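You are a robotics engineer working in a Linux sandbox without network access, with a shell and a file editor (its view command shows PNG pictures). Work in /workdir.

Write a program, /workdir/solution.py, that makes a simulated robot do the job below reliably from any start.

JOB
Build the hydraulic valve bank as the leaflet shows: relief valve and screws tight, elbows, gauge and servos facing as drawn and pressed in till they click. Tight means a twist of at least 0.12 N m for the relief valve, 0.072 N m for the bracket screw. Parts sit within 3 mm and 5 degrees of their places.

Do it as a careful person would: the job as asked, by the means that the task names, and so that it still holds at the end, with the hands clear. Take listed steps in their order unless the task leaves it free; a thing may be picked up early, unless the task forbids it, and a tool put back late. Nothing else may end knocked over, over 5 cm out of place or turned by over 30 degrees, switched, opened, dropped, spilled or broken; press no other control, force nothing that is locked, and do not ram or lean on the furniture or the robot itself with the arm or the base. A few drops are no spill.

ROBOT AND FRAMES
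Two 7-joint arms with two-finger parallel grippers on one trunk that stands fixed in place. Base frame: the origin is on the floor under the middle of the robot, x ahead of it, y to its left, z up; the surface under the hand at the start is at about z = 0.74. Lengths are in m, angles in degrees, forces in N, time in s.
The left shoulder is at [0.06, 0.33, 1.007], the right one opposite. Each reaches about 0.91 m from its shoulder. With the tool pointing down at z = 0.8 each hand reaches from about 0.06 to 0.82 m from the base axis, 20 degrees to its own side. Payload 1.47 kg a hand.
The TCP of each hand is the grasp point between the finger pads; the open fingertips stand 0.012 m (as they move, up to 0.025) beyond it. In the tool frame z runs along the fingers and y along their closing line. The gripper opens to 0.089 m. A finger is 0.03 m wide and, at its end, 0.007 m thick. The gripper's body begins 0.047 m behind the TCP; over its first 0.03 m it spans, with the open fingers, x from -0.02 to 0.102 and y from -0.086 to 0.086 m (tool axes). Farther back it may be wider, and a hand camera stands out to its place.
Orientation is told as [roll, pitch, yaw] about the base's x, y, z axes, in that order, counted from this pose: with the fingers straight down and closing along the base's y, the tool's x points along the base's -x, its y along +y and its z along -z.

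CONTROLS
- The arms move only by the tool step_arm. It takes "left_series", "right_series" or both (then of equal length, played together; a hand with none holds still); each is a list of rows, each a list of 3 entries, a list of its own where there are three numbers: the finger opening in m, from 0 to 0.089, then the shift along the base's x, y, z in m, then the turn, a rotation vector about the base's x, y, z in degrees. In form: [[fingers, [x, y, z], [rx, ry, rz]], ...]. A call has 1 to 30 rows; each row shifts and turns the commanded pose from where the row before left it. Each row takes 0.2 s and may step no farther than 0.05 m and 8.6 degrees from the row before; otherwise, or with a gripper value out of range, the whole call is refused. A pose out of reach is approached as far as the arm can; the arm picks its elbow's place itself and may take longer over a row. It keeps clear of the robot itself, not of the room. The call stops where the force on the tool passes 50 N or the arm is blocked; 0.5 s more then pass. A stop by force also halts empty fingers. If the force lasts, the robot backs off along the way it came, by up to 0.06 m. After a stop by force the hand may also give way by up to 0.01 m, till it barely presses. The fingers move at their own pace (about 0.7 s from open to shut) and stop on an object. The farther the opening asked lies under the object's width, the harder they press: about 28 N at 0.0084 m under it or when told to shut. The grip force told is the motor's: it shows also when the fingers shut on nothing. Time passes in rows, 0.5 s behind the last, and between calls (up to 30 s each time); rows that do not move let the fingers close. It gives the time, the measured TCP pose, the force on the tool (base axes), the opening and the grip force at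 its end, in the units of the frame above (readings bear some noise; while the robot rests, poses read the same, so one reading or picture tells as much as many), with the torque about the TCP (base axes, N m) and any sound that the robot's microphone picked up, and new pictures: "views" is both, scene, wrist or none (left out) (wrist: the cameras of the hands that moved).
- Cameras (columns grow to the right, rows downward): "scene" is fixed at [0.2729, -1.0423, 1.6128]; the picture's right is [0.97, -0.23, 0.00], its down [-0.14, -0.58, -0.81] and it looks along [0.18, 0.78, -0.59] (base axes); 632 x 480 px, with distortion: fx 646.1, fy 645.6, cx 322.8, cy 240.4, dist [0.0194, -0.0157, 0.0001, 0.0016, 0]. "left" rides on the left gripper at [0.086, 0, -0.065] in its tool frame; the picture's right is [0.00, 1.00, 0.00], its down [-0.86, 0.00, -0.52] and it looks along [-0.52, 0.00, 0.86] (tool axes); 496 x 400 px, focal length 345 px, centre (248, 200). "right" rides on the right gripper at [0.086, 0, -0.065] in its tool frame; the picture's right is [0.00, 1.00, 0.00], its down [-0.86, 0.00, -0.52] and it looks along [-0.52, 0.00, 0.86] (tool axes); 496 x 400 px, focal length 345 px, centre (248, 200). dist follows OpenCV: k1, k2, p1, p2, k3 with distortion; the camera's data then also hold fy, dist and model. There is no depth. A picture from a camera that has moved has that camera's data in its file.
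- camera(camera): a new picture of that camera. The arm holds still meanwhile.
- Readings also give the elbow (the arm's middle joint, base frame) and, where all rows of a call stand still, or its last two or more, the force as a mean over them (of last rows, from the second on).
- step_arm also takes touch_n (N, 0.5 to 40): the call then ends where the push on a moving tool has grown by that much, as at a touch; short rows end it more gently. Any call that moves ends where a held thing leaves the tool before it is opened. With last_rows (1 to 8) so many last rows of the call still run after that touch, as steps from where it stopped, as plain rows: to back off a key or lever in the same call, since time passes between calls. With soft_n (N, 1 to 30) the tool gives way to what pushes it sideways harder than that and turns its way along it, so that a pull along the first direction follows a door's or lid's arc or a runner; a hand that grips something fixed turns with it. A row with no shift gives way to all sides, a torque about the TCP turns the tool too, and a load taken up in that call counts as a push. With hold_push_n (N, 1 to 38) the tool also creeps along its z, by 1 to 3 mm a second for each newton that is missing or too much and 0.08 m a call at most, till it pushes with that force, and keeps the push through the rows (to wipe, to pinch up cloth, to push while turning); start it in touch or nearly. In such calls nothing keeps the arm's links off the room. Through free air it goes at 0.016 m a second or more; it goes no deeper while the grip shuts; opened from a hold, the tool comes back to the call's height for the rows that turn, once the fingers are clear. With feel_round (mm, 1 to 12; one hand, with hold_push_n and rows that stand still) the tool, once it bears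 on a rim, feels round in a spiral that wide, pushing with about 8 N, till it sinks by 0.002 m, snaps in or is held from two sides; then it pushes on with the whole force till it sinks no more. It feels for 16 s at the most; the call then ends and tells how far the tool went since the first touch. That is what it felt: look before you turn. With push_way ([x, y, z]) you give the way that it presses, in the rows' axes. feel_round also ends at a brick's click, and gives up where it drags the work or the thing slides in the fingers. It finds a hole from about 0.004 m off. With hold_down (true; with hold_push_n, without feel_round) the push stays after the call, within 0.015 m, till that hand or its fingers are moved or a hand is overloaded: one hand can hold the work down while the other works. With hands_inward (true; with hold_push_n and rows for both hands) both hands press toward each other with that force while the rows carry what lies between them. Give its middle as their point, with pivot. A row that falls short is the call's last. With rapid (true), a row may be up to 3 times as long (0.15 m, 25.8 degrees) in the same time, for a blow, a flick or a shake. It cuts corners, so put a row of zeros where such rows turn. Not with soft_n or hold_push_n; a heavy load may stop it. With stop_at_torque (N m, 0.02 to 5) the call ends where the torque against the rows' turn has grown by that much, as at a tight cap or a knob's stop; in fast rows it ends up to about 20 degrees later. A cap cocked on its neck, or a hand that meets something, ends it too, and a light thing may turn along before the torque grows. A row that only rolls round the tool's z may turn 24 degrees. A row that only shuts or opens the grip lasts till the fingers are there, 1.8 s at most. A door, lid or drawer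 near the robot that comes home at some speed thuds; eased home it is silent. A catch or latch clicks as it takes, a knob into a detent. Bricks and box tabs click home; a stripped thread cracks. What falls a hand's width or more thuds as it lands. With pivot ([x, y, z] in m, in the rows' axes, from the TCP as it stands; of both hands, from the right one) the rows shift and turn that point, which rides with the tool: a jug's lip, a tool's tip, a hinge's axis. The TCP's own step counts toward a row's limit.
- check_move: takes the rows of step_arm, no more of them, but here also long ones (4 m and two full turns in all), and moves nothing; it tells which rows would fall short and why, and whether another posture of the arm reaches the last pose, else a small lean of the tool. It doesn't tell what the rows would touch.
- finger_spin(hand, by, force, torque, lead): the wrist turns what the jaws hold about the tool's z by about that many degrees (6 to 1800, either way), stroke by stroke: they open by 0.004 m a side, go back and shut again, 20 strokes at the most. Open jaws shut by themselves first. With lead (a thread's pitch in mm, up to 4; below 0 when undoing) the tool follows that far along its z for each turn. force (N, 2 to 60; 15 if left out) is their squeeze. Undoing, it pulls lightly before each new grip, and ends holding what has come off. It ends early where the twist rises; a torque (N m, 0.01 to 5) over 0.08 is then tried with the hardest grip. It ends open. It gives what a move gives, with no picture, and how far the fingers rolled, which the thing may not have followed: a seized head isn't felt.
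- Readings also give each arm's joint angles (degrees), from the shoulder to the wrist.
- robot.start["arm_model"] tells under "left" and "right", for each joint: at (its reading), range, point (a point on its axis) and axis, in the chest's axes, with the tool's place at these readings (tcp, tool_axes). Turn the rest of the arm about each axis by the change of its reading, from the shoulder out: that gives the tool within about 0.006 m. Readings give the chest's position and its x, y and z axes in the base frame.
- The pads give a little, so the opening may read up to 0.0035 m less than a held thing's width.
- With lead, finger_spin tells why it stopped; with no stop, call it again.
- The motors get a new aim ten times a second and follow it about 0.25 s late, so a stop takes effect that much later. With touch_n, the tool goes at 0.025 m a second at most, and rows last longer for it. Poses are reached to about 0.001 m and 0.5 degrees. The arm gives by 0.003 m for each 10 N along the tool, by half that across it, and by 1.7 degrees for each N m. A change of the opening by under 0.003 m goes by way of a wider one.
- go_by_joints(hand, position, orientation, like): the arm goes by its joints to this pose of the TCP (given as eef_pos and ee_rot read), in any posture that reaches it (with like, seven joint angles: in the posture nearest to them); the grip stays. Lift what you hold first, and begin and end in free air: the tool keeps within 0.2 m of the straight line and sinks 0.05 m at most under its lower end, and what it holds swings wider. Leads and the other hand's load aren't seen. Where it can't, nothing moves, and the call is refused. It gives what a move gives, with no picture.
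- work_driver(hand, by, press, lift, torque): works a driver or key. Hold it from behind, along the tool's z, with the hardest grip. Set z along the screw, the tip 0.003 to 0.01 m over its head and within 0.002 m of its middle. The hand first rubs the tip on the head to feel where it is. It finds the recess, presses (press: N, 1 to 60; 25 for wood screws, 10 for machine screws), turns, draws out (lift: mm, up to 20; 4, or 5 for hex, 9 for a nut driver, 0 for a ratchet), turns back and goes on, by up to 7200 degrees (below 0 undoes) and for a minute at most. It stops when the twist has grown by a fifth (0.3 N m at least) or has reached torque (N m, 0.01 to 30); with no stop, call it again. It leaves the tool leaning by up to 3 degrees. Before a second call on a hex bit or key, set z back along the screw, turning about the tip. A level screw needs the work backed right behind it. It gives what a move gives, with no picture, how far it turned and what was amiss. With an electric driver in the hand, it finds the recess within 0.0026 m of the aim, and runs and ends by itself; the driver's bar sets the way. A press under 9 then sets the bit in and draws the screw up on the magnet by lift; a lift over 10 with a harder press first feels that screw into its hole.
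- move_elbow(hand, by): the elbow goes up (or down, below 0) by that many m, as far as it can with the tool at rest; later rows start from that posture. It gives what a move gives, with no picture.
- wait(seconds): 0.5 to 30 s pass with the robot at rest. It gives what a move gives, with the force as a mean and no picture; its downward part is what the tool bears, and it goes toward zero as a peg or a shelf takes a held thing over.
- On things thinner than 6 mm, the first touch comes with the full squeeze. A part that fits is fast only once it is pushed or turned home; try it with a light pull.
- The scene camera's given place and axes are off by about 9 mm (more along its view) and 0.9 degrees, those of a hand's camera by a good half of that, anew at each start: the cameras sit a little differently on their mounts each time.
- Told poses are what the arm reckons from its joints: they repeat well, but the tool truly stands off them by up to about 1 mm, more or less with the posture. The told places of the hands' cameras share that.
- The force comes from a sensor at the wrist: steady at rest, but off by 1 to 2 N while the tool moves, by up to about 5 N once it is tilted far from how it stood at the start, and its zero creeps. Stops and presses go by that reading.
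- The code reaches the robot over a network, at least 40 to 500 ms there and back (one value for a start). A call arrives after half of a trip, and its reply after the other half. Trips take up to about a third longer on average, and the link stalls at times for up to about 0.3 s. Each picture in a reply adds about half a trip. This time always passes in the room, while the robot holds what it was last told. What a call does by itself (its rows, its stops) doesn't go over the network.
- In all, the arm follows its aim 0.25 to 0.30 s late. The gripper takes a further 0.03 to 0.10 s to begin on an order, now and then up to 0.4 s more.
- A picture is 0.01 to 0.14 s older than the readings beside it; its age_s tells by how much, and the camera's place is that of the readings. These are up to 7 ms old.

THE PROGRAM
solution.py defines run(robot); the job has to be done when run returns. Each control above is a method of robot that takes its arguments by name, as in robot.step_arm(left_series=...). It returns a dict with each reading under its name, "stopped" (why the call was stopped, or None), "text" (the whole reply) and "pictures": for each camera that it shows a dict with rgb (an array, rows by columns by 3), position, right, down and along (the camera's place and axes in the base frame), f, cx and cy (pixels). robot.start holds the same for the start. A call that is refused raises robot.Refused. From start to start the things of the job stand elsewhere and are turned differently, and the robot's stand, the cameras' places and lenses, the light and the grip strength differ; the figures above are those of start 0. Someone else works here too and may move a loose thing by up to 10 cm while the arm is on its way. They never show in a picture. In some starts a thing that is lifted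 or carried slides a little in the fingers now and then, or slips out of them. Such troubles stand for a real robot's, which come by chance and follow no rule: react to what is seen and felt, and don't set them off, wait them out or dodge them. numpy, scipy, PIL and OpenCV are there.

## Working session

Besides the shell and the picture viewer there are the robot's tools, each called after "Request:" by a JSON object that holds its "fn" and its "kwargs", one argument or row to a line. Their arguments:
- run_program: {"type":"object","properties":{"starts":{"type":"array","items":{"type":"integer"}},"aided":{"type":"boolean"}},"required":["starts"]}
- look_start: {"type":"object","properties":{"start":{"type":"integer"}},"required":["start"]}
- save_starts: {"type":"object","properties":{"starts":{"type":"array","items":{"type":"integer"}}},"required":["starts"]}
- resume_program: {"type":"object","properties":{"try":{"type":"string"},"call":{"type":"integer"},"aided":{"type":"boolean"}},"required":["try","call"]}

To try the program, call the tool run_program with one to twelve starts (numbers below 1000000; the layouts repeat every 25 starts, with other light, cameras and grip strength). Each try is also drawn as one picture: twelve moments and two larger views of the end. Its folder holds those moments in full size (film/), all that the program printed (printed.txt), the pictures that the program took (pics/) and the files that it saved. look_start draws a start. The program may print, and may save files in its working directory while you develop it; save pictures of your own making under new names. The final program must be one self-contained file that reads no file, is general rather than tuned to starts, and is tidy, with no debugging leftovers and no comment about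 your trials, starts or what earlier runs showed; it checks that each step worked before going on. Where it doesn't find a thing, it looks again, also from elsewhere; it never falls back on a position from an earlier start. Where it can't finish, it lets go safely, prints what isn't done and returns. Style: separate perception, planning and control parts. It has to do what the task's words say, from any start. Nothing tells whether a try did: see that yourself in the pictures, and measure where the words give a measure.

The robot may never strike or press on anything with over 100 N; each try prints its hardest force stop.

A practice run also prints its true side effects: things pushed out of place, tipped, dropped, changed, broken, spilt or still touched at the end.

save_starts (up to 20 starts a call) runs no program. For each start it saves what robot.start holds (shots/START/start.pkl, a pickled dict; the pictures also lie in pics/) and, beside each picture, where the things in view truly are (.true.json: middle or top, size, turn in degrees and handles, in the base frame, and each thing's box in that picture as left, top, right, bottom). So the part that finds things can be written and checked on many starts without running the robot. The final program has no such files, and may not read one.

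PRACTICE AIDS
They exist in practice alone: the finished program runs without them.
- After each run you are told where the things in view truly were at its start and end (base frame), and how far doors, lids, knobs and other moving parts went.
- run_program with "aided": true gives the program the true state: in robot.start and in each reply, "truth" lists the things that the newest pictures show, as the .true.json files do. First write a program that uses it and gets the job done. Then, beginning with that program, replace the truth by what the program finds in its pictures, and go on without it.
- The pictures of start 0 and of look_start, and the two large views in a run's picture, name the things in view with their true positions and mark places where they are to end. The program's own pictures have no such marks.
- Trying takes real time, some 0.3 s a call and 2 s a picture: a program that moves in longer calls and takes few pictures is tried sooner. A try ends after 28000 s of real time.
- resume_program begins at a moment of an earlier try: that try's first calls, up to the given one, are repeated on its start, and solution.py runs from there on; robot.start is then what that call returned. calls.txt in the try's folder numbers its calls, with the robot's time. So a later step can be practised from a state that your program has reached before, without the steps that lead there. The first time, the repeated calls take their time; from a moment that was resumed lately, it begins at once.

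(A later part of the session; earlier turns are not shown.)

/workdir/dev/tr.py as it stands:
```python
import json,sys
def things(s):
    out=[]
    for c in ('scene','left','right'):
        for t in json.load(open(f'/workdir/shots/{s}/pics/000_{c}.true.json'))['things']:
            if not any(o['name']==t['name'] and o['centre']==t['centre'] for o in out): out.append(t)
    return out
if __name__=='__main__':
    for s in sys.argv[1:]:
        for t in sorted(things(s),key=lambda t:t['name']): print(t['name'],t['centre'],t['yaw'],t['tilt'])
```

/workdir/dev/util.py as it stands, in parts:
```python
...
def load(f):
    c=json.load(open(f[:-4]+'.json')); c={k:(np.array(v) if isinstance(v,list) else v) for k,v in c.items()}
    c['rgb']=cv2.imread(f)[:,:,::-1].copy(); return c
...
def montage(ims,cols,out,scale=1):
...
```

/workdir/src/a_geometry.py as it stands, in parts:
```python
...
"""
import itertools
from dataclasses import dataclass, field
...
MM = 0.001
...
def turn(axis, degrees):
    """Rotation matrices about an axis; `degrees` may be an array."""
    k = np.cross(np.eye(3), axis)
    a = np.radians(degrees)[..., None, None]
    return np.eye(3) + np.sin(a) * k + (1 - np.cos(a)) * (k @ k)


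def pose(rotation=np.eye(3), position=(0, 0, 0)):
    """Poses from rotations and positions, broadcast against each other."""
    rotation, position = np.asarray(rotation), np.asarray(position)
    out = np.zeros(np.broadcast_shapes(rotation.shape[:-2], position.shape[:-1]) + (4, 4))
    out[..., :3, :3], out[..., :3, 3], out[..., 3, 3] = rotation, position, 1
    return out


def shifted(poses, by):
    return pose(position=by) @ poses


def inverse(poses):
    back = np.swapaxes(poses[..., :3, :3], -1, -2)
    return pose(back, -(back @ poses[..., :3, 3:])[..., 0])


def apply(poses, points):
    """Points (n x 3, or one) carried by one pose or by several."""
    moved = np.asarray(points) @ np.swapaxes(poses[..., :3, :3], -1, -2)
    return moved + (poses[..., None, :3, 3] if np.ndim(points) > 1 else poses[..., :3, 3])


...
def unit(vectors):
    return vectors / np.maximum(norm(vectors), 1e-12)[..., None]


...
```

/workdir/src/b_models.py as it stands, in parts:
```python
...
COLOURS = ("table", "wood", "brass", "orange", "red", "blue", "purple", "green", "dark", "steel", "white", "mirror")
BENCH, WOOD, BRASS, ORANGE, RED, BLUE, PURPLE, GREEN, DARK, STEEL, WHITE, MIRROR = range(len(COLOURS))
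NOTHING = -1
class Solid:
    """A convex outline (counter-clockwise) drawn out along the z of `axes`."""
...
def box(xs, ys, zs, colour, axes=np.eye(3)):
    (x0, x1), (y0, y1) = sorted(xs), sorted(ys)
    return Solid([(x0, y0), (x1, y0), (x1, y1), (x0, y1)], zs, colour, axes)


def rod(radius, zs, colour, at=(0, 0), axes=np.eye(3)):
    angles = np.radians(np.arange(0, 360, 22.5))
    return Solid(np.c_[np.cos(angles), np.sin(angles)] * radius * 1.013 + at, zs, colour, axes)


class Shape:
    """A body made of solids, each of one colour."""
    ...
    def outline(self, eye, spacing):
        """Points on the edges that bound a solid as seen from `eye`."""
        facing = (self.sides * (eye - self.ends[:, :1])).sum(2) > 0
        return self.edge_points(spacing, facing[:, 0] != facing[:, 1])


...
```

View /workdir/tmp/a.png

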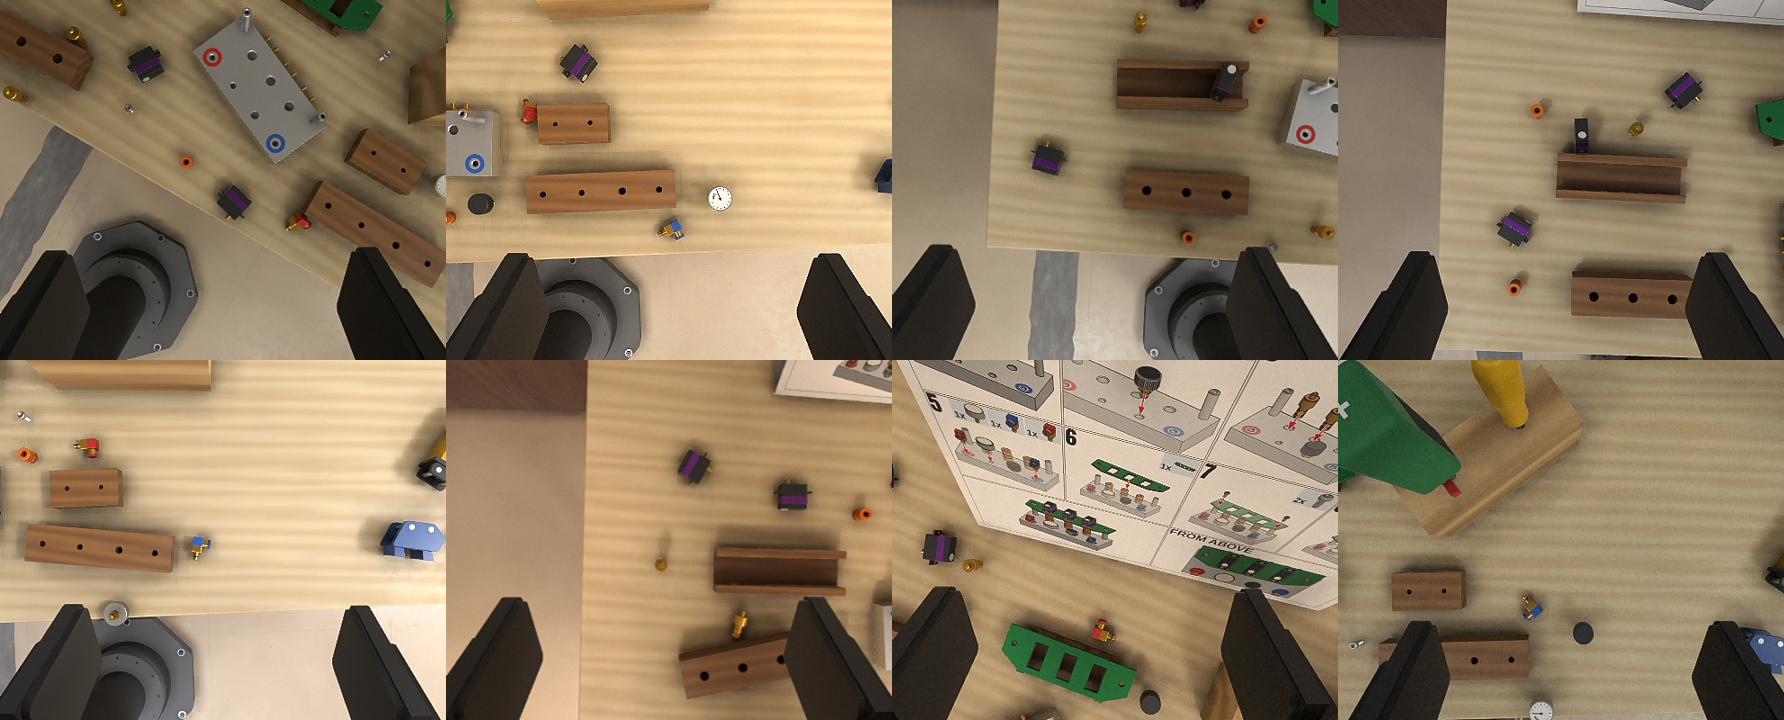

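```bash
cd /workdir && cat >> src/b_models.py <<'E'

CAMERA_PLACE = np.array([0.086, 0, -0.065])
CAMERA_PITCH = 31.13
CAMERA_AXES = turn(Y, -CAMERA_PITCH) @ turn(Z, 90)
FINGER_HALF_WIDTH = 15.7


def finger_reach(gap):
    """How far the fingertips stand beyond the TCP at this opening."""
    return np.sqrt(0.055 ** 2 - (gap / 2 - 0.009) ** 2) - 0.0305


def finger_solids(gap):
    g, tip, width = gap / 2 / MM, finger_reach(gap) / MM, (-FINGER_HALF_WIDTH, FINGER_HALF_WIDTH)
    solids = []
    for s in (-1, 1):
        link = [(s * y, z) for y, z in ((g + 2, tip - 42), (8, -47), (8, -70), (g + 44, -70), (g + 44, -48), (g + 17, tip - 36))]
        solids += [box(width, (s * g, s * (g + 7)), (tip - 12, tip), DARK),
                   box(width, (s * g, s * (g + 13)), (tip - 42, tip - 11), DARK),
                   box((-18, 18), (s * (g + 2), s * (g + 19)), (tip - 54, tip - 28), DARK),
                   Solid(cv2.convexHull(np.float32(link))[:, 0], (-18, 18), DARK, np.array([Y, Z, X]).T)]
    return solids


HAND_BODY = [
    Solid([(-21, -47), (-26, -80), (-39, -110), (-39, -160), (39, -160), (39, -110), (27, -47)], (-55, 55), WHITE, turn(X, 90)),
    box((-59, -30), (-25, 25), (-127, -83), DARK),
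    Solid([(30, -115), (30, -135), (104, -112), (116, -88), (82, -62), (68, -80)], (-18, 18), DARK, turn(X, 90)),
    rod(41, (-300, -160), WHITE)]

E
cat > src/c_views.py <<'E'
# ======================================================================================
# Perception
# ======================================================================================

# Each material's log(red/green), log(green/blue) and log(brightness) against the bench's: mean, spread, share.
PALETTE = (
    (BENCH, (0.00, 0.00, 0.0), (0.03, 0.05, 0.15), 10),
    (BENCH, (0.02, 0.03, -0.4), (0.04, 0.07, 0.25), 3),
    (WOOD, (0.26, 0.02, -0.7), (0.08, 0.10, 0.40), 2),
    (BRASS, (0.18, 0.70, -0.4), (0.10, 0.35, 0.50), 1),
    (ORANGE, (0.58, 0.55, -0.6), (0.12, 0.25, 0.40), 1),
    (RED, (0.90, -0.25, -1.0), (0.20, 0.15, 0.40), 1),
    (BLUE, (-0.60, -0.85, -0.7), (0.18, 0.18, 0.40), 1),
    (PURPLE, (0.35, -0.90, -1.2), (0.18, 0.22, 0.35), 1),
    (GREEN, (-0.85, 0.20, -0.6), (0.22, 0.15, 0.40), 1),
    (DARK, (-0.10, -0.27, -1.2), (0.06, 0.10, 0.30), 2),
    (STEEL, (-0.13, -0.27, 0.0), (0.05, 0.07, 0.35), 2),
    (WHITE, (-0.11, -0.22, 0.3), (0.05, 0.07, 0.15), 1))
SUREST = 3.0


def sample(image, pixels):
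    """Values of an image between its pixels."""
    flat = pixels.reshape(len(pixels), -1, 2).astype(np.float32)
    values = cv2.remap(image, flat, None, cv2.INTER_LINEAR, borderMode=cv2.BORDER_REPLICATE)
    return values.reshape(pixels.shape[:-1] + image.shape[2:])


def lookup(image, pixels, *more):
    """Values of an image at the nearest pixels; the border stands for all beyond it."""
    u = np.clip(np.rint(pixels[..., 0]), 0, image.shape[1] - 1).astype(int)
    v = np.clip(np.rint(pixels[..., 1]), 0, image.shape[0] - 1).astype(int)
    return image[(v, u) + more]


def log_colour(rgb, scale=1.0):
    logs = np.log(rgb / scale + 0.06)
    return np.stack([logs[..., 0] - logs[..., 1], logs[..., 1] - logs[..., 2], logs[..., 1]], -1)


class Camera:
    """A hand camera: how it truly sits on its mount, and how the bench looks to it."""

    def __init__(self):
        self.mount = np.zeros(6)
        self.bench = np.float32([160, 136, 100])

    @staticmethod
    def finger_edges(gap):
        """Points on the sharp edges of both fingers, and the edges' directions, in the tool frame."""
        edges = (((-14.7, 0, -25), (-14.7, 0, -4), 10), ((-11, 0, 0), (11, 0, 0), 10),
                 ((15.7, 3, -0.75), (15.7, 6, -0.75), 5), ((15.7, 7, -2), (15.7, 7, -9), 6))
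        points = np.vstack([np.linspace(a, b, n) for a, b, n in edges]) * MM + [0, gap / 2, finger_reach(gap)]
        ways = np.vstack([np.tile(unit(np.subtract(b, a)), (n, 1)) for a, b, n in edges])
        return np.vstack([points, points * [1, -1, 1]]), np.vstack([ways, ways * [-1, 1, -1]])

    def calibrate(self, views):
        """Finds the mount's error from where the fingers show in pictures at several openings."""
        def project(view, points, mount):
            local = (points - CAMERA_PLACE - mount[:3]) @ CAMERA_AXES @ Rotation.from_rotvec(mount[3:]).as_matrix()
            return local[..., :2] / local[..., 2:] * view.focal + view.centre

        def edges(view, mount):
            points, ways = self.finger_edges(view.gap)
            pixels = project(view, points, mount)
            return points, pixels, unit(project(view, points + 1e-4 * ways, mount) - pixels)[:, ::-1] * [1, -1]

        def measure(view, reach):
            points, pixels, out = edges(view, self.mount)
            grey, steps, out = view.rgb.mean(2), np.arange(-reach, reach + 0.1, 0.25), out[:, None]
            line = pixels[:, None] + steps[:, None] * out
            rise = sample(grey, line + 0.75 * out) - sample(grey, line - 0.75 * out)
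            rise *= sample(grey, line - 2.5 * out) < 0.6 * sample(grey, line + 2.5 * out)
            weight = np.clip(rise - 0.6 * rise.max(1, keepdims=True), 1e-9, None)
            found = pixels + out[:, 0] * (weight @ steps / weight.sum(1))[:, None]
            return view, points, found, out[:, 0] * (rise.max(1, keepdims=True) > 6)

        def misses(mount):
            return np.concatenate([((project(view, points, mount) - found) * out).sum(1)
                                   for view, points, found, out in measured] + [mount[3:] * 120])

        shifts = np.array(list(itertools.product(np.arange(-15, 16) * MM, repeat=3)))
        contrast = 0
        for view in views:
            grey = np.log(cv2.GaussianBlur(view.rgb.mean(2), (0, 0), 1.5) + 10)
            points, _, out = edges(view, np.zeros(6))
            pixels = project(view, points - shifts[:, None], np.zeros(6))
            contrast += np.clip(sample(grey, pixels + 3 * out) - sample(grey, pixels - 3 * out), -0.5, 0.5).sum(1)
        self.mount = np.r_[shifts[contrast.argmax()], 0, 0, 0]
        for reach in (5, 3, 2.5):
            measured = [measure(view, reach) for view in views]
            self.mount = least_squares(misses, self.mount, x_scale=MM, loss="soft_l1", f_scale=0.4).x


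class View:
    """One picture of a hand camera. Depths are counted along the camera's axis."""

    def __init__(self, camera, picture, tool, gap):
        self.camera, self.tool, self.gap = camera, tool, gap
        self.rgb = np.asarray(picture["rgb"], np.float32)
        self.told_axes = np.transpose([picture["right"], picture["down"], picture["along"]])
        self.focal, self.centre = picture["f"], np.array([picture["cx"], picture["cy"]]) - 0.5
        self.size = np.array(self.rgb.shape[1::-1])

    def develop(self):
        """Places the view by the camera's calibration and weighs each pixel's colour."""
        self.eye = apply(self.tool, CAMERA_PLACE + self.camera.mount[:3])
        self.axes = self.told_axes @ Rotation.from_rotvec(self.camera.mount[3:]).as_matrix()
        self.free = np.pad(np.full(self.size[::-1] - 4, np.inf, np.float32), 2)
        self.free = self.behind(Shape(finger_solids(self.gap)), self.tool).free
        self.odds = self.colour_odds()
        return self

    def colour_odds(self):
        """Log odds of each material at each pixel, reckoned against the bench nearby."""
        def spread(image):
            small = cv2.resize(image, None, fx=0.125, fy=0.125, interpolation=cv2.INTER_AREA)
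            return cv2.resize(cv2.GaussianBlur(small, (0, 0), 4), tuple(self.size))

        rgb = cv2.GaussianBlur(self.rgb, (0, 0), 0.6)
        colour = log_colour(rgb, self.camera.bench)
        like_bench = np.exp(-(colour[..., 0] / 0.06) ** 2 - (colour[..., 1] / 0.1) ** 2) * np.isinf(self.free)
        level = rgb[..., 1] / self.camera.bench[1]
        usual = ((like_bench * level).sum() + 500) / (like_bench.sum() + 500)
        light = (spread(like_bench * level) + 0.03 * usual) / (spread(like_bench) + 0.03)
        self.colour = colour = log_colour(rgb, self.camera.bench * light[..., None].astype(np.float32))
        weights = np.full((len(COLOURS),) + level.shape, 1e-6, np.float32)
        for material, mean, width, share in PALETTE:
            distance = (((colour - np.float32(mean)) / np.float32(width)) ** 2).sum(-1)
            weights[material] += share / np.prod(width) * (1 + distance / 8) ** -5.5
        rest = weights.sum(0) - weights + 0.02
        rest[STEEL] -= weights[WHITE]
        rest[WHITE] -= weights[STEEL]
        odds = np.clip(np.log(weights / np.maximum(rest, 0.02)), -SUREST, SUREST)
        odds[MIRROR] = 0
        return np.ascontiguousarray(np.moveaxis(odds, 0, -1), np.float16)

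    def project(self, points):
        local = (points - self.eye) @ self.axes
        depth = np.maximum(local[..., 2], 1e-3)
        return local[..., :2] / depth[..., None] * self.focal + self.centre, depth

    def rays(self, pixels):
        return (pixels - self.centre) / self.focal @ self.axes[:, :2].T + self.axes[:, 2]

    def on_plane(self, pixels, height):
        rays = self.rays(pixels)
        return self.eye + rays * ((height - self.eye[2]) / np.minimum(rays[..., 2], -1e-3))[..., None]

    def sees(self, points):
        pixels, depth = self.project(points)
        return depth < lookup(self.free, pixels)

    def cast(self, shape, where, pixels):
        rays = self.rays(pixels.reshape(-1, 2)) @ where[:3, :3]
        depth, colour = shape.cast(apply(inverse(where), self.eye), rays)
        return depth.reshape(pixels.shape[:-1]), colour.reshape(pixels.shape[:-1])

    def frame(self, shape, where):
        """The corners of the pixel box round a body."""
        pixels = self.project(apply(where, shape.corners))[0]
        return np.clip([pixels.min(0) - 2, pixels.max(0) + 3], 0, self.size).astype(int)

    def behind(self, shape, where):
        """This view with all that a body hides left out."""
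        view = copy.copy(self)
        (left, top), (right, bottom) = self.frame(shape, where)
        if right > left and bottom > top:
            depth = self.cast(shape, where, np.mgrid[left:right:2, top:bottom:2].T + 0.5)[0]
            depth = cv2.erode(depth.repeat(2, 0).repeat(2, 1), np.ones((3, 3)))[:bottom - top, :right - left]
            view.free = self.free.copy()
            view.free[top:bottom, left:right] = np.minimum(self.free[top:bottom, left:right], depth)
        return view

    def match(self, shape, where, shifts=np.zeros((1, 3)), grain=20):
        """For each shift of a body, the summed odds of its colours and the area in sight, in square mm."""
        middle = apply(where, shape.middle)
        centre, distance = self.project(middle)
        pixels = self.project(apply(where, shape.corners))[0]
        (left, top), (right, bottom) = pixels.min(0), pixels.max(0)
        step = np.sqrt((right - left) * (bottom - top)) / grain
        pixels = np.mgrid[left + step / 2:right:step, top + step / 2:bottom:step].reshape(2, -1).T
        depth, colour = self.cast(shape, where, pixels)
        telling = (colour != NOTHING) & (colour != MIRROR)
        moved, farther = self.project(middle + shifts)
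        pixels = pixels[telling] + (moved - centre)[:, None]
        seen = depth[telling] + (farther - distance)[:, None] < lookup(self.free, pixels)
        area = (step * distance / self.focal / MM) ** 2
        return (lookup(self.odds, pixels, colour[telling]) * seen).sum(1, np.float32) * area, seen.sum(1) * area

    def edge_offsets(self, shape, where, reach):
        """Points on a body's outlines, their normals in the picture, and how far off the picture has them.

        With a reach (pixels) the materials' odds tell; without, the nearest step in colour does.
        """
        distance = self.project(apply(where, shape.middle))[1]
        spacing = max(2.5 * distance / self.focal, shape.radius / 14)
        points, ways = shape.outline(apply(inverse(where), self.eye), spacing)
        points, ways = apply(where, points), ways @ where[:3, :3].T
        pixels, depth = self.project(points)
        normals = unit(self.project(points + 1e-4 * ways)[0] - pixels)[:, ::-1] * [1, -1]
        beside = pixels[:, None] + np.array([[-0.5], [0.5]]) * normals[:, None]
        nearest, colours = self.cast(shape, where, beside)
        keep = (colours[:, 0] != colours[:, 1]) & (nearest.min(1) > depth - 2 * MM)
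        keep &= lookup(self.free, pixels[:, None] + np.array([[-2], [2]]) * normals[:, None]).min(1) > depth - 2 * MM
        points, pixels, normals, depth = points[keep], pixels[keep], normals[keep], depth[keep]
        if not len(points):
            return points, normals, depth, depth

        def line(steps):
            return pixels[:, None] + steps[:, None] * normals[:, None]

        if reach:
            stride = max(1, reach / 4)
            steps = np.arange(-4, 5)
            colours = self.cast(shape, where, line(np.arange(-8.5, 9) * stride))[1]
            colours[colours == NOTHING] = MIRROR
            spots = line(np.arange(-4.5, 5) * stride)
            seen = lookup(self.free, spots) > depth[:, None] - 2 * MM
            score = np.transpose([(lookup(self.odds, spots, colours[:, 4 - k:14 - k]) * seen).sum(1, np.float32) for k in steps])
            chance = np.exp((score - score.max(1, keepdims=True)) / 2)
            chance /= chance.sum(1, keepdims=True)
            offset = chance @ steps
            doubt = chance @ steps ** 2 - offset ** 2
            return points, normals, offset * stride, np.clip(1 / (doubt + 0.5) - 0.14, 0, None) / stride ** 2
        steps = np.arange(-2.5, 2.6, 0.5)
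        profile = sample(self.rgb, line(np.arange(-3, 3.1, 0.5)))
        slopes = profile[:, 2:] - profile[:, :-2]
        slope = (slopes * unit(slopes[:, 3:-3].sum(1))[:, None]).sum(2)
        peak = (slope * np.exp(-(steps / 3) ** 2)).max(1)
        chance = np.clip(slope * np.exp(-(steps / 4) ** 2) - 0.55 * peak[:, None], 1e-9, None)
        return points, normals, chance @ steps / chance.sum(1), 3 * peak ** 2 / (peak ** 2 + 200)


def refine(shape, where, views, play, axes=np.eye(3), reaches=(6, 4, 4, 0, 0, 0)):
    """Draws a body's outlines onto the pictures.

    `play` tells how far it may be off along the columns of `axes` (mm) and about them (degrees).
    """
    stiffness = 1 / np.r_[np.multiply(play[:3], MM), np.radians(play[3:])] ** 2
    total = np.zeros(6)
    for reach in reaches:
        pivot = apply(where, shape.middle)
        rows, offsets, weights = [], [], []
        for view in views:
            points, normals, offset, weight = view.edge_offsets(shape, where, reach)
            pixels, depth = view.project(points)
            slant = -((pixels - view.centre) * normals).sum(1)
            pull = np.c_[normals * view.focal, slant] @ view.axes.T / depth[:, None]
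            rows.append(np.c_[pull @ axes, np.cross(points - pivot, pull) @ axes])
            offsets.append(offset)
            weights.append(weight * 0.25)
        rows, offsets, weights = np.vstack(rows), np.concatenate(offsets), np.concatenate(weights)
        step, trust = np.zeros(6), 1
        for _ in range(4):
            weighted = rows.T * weights * trust
            step = np.linalg.solve(weighted @ rows + np.diag(stiffness), weighted @ offsets - stiffness * total)
            trust = 1 / (1 + ((rows @ step - offsets) / (reach / 3 or 0.6)) ** 2)
        total += step
        rotation = Rotation.from_rotvec(axes @ step[3:]).as_matrix()
        where = pose(rotation, pivot + axes @ step[:3] - rotation @ pivot) @ where
    return where


def judge(shape, where, views):
    """How much of the pictures a body explains, and how well its colours agree (-1 to 1)."""
    score, area = np.sum([view.match(shape, where, grain=32) for view in views], 0)[:, 0]
    return score / len(views), score / (SUREST * area + 1e-6)


def search(shape, poses, views, shifts, keep):
    """The poses, each at its best shift, that explain the pictures best."""
    scores = np.array([sum(view.match(shape, where, shifts)[0] for view in views) for where in poses])
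    return [shifted(poses[i], shifts[scores[i].argmax()]) for i in np.argsort(-scores.max(1))[:keep]]

E
sed -i 's/^import itertools/import copy\nimport itertools/' src/a_geometry.py
cat > dev/lab.py <<'E'
import pickle,glob,time,sys,json,os
sys.path.insert(0,'/workdir/dev')
from util import montage
from tr import things as true_things
for f in sorted(glob.glob('/workdir/src/[a-z]_*.py')): exec(compile(open(f).read(),f,'exec'))
np.set_printoptions(precision=2,suppress=True,linewidth=170)
STARTS=[0,4,8,11,12,13,14,15,16,17,19,20,23,24]
def rawlog(s):
    L=pickle.load(open(glob.glob(f'/workdir/runs/02[12]_start{s}/log.pkl')[0],'rb'))
    for l in L: l['pic']['rgb']=cv2.imdecode(l['pic']['rgb'],1)
    return L
def load7():
    L=pickle.load(open('/workdir/runs/007_start7/log.pkl','rb')); cams={h:Camera() for h in ('left','right')}
    V=[View(cams[l['hand']],l['pic'],pose(l['R'],l['p']),l['gap']) for l in L]
    cams['left'].calibrate(V[:4]); cams['right'].calibrate(V[33:37])
    return cams,V
def draw(view,items,zoom=1,crop=None,img=None):
    im=(view.rgb if img is None else img).astype(np.uint8)
    o=np.zeros(2)
    if crop is not None:
        c,r=crop; u=view.project(np.asarray(c))[0]; o=np.round(u-r); im=cv2.warpAffine(im,np.float32([[1,0,-o[0]],[0,1,-o[1]]]),(2*r,2*r))
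    im=cv2.resize(im,None,fx=zoom,fy=zoom,interpolation=cv2.INTER_CUBIC)
    for sh,w in items:
        p=view.edge_offsets(sh,w,0)[0]
        for u in (view.project(p)[0]-o+0.5)*zoom-0.5: cv2.circle(im,tuple(np.round(u*8).astype(int).tolist()),6,(0,255,255),-1,cv2.LINE_AA,3)
    return im
PAL=np.array([(200,180,130),(120,60,20),(255,220,0),(255,120,0),(255,0,0),(0,60,255),(170,0,220),(0,170,0),(20,20,20),(0,220,220),(255,255,255),(128,128,128)],np.uint8)
def classes(v):
    im=PAL[v.odds.argmax(-1)]; im[np.isfinite(v.free)]//=3; return im
E
cat > tmp/t.py <<'E'
exec(open('dev/lab.py').read())
t=time.time(); cams,V=load7(); print(time.time()-t,[c.mount*1000 for c in cams.values()])
for h,I in (('left',range(4,33)),('right',range(37,50))):
    cams[h].bench=np.median(np.vstack([V[i].rgb[:200:4,::4].reshape(-1,3) for i in I if i in (4,9,12,28,37,40,43)]),0); print(cams[h].bench)
ims=[]
for i in (0,2,3,4,15,28,40,43):
    t=time.time(); v=V[i].develop(); print(time.time()-t); im=v.rgb.astype(np.uint8); im[np.isfinite(v.free)]+=np.uint8([60,0,0]); ims+=[im,classes(v)]
montage(ims,4,'tmp/a.png',0.8)
E
python tmp/t.py
```

```text
1.1245670318603516 [array([ 1.27, -1.91, -6.59,  5.79, -0.94,  3.51]), array([-0.51,  0.96, -3.98, -2.89, -1.86,  4.63])]
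[138. 117.  86.]
[163. 141. 103.]
0.08499693870544434
0.08065223693847656
0.08047938346862793
0.08103704452514648
0.07754349708557129
0.07876229286193848
0.07746410369873047
0.07751750946044922
```

View /workdir/tmp/a.png

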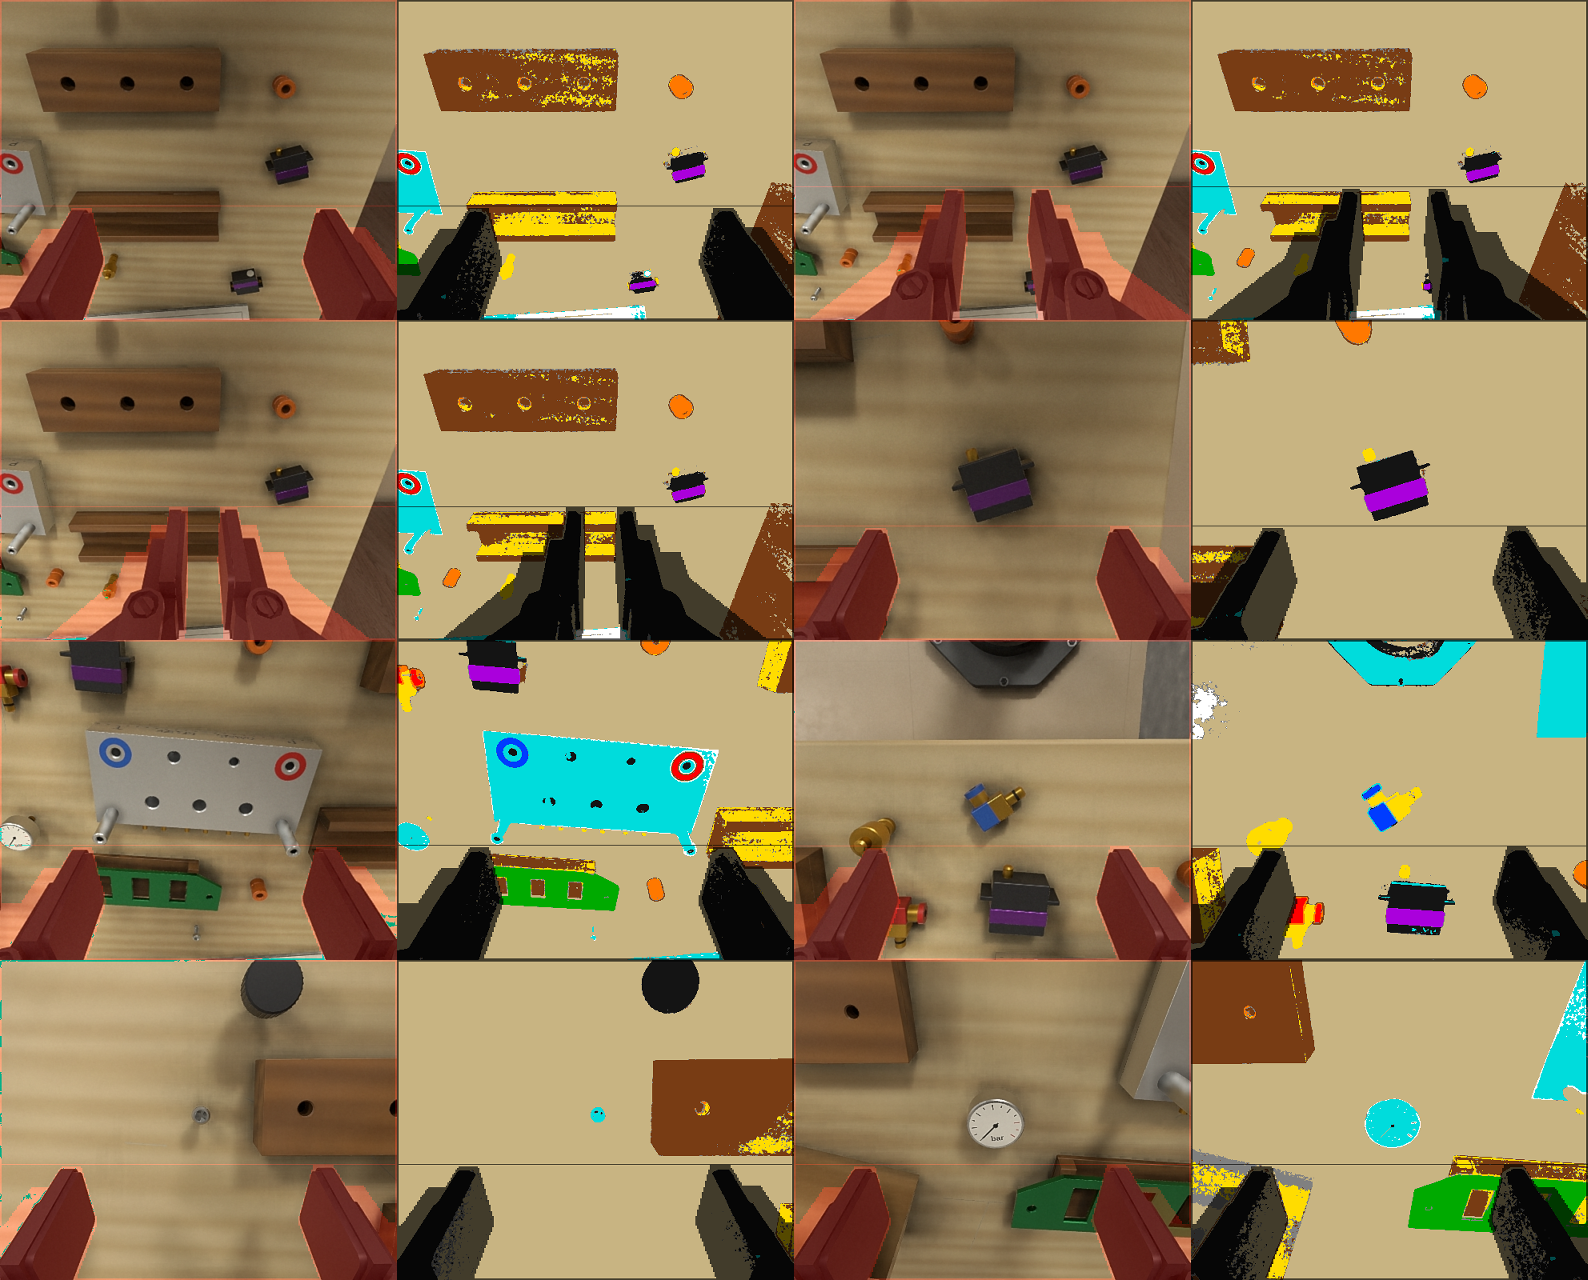

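```bash
cd /workdir; ls; ls src dev runs | head -120
```

```text
dev
pics
runs
shots
solution.py
src
start0
tmp
dev:
ba.py
base.py
fcal.py
lab.py
meas.py
tr.py
util.py

runs:
002_start1
004_start0
005_start1
006_start1
006_start3
006_start7
007_start7
008_start7
009_start7
010_start7
011_start7
012_start7
013_start7
014_start7
015_start7
016_start7
017_start7
018_start7
019_start7
020_start0
020_start12
021_start0
021_start12
022_start11
022_start13
022_start14
022_start15
022_start16
022_start17
022_start19
022_start20
022_start23
022_start24
022_start4
022_start8

src:
a_geometry.py
b_models.py
c_views.py
chain.py
```

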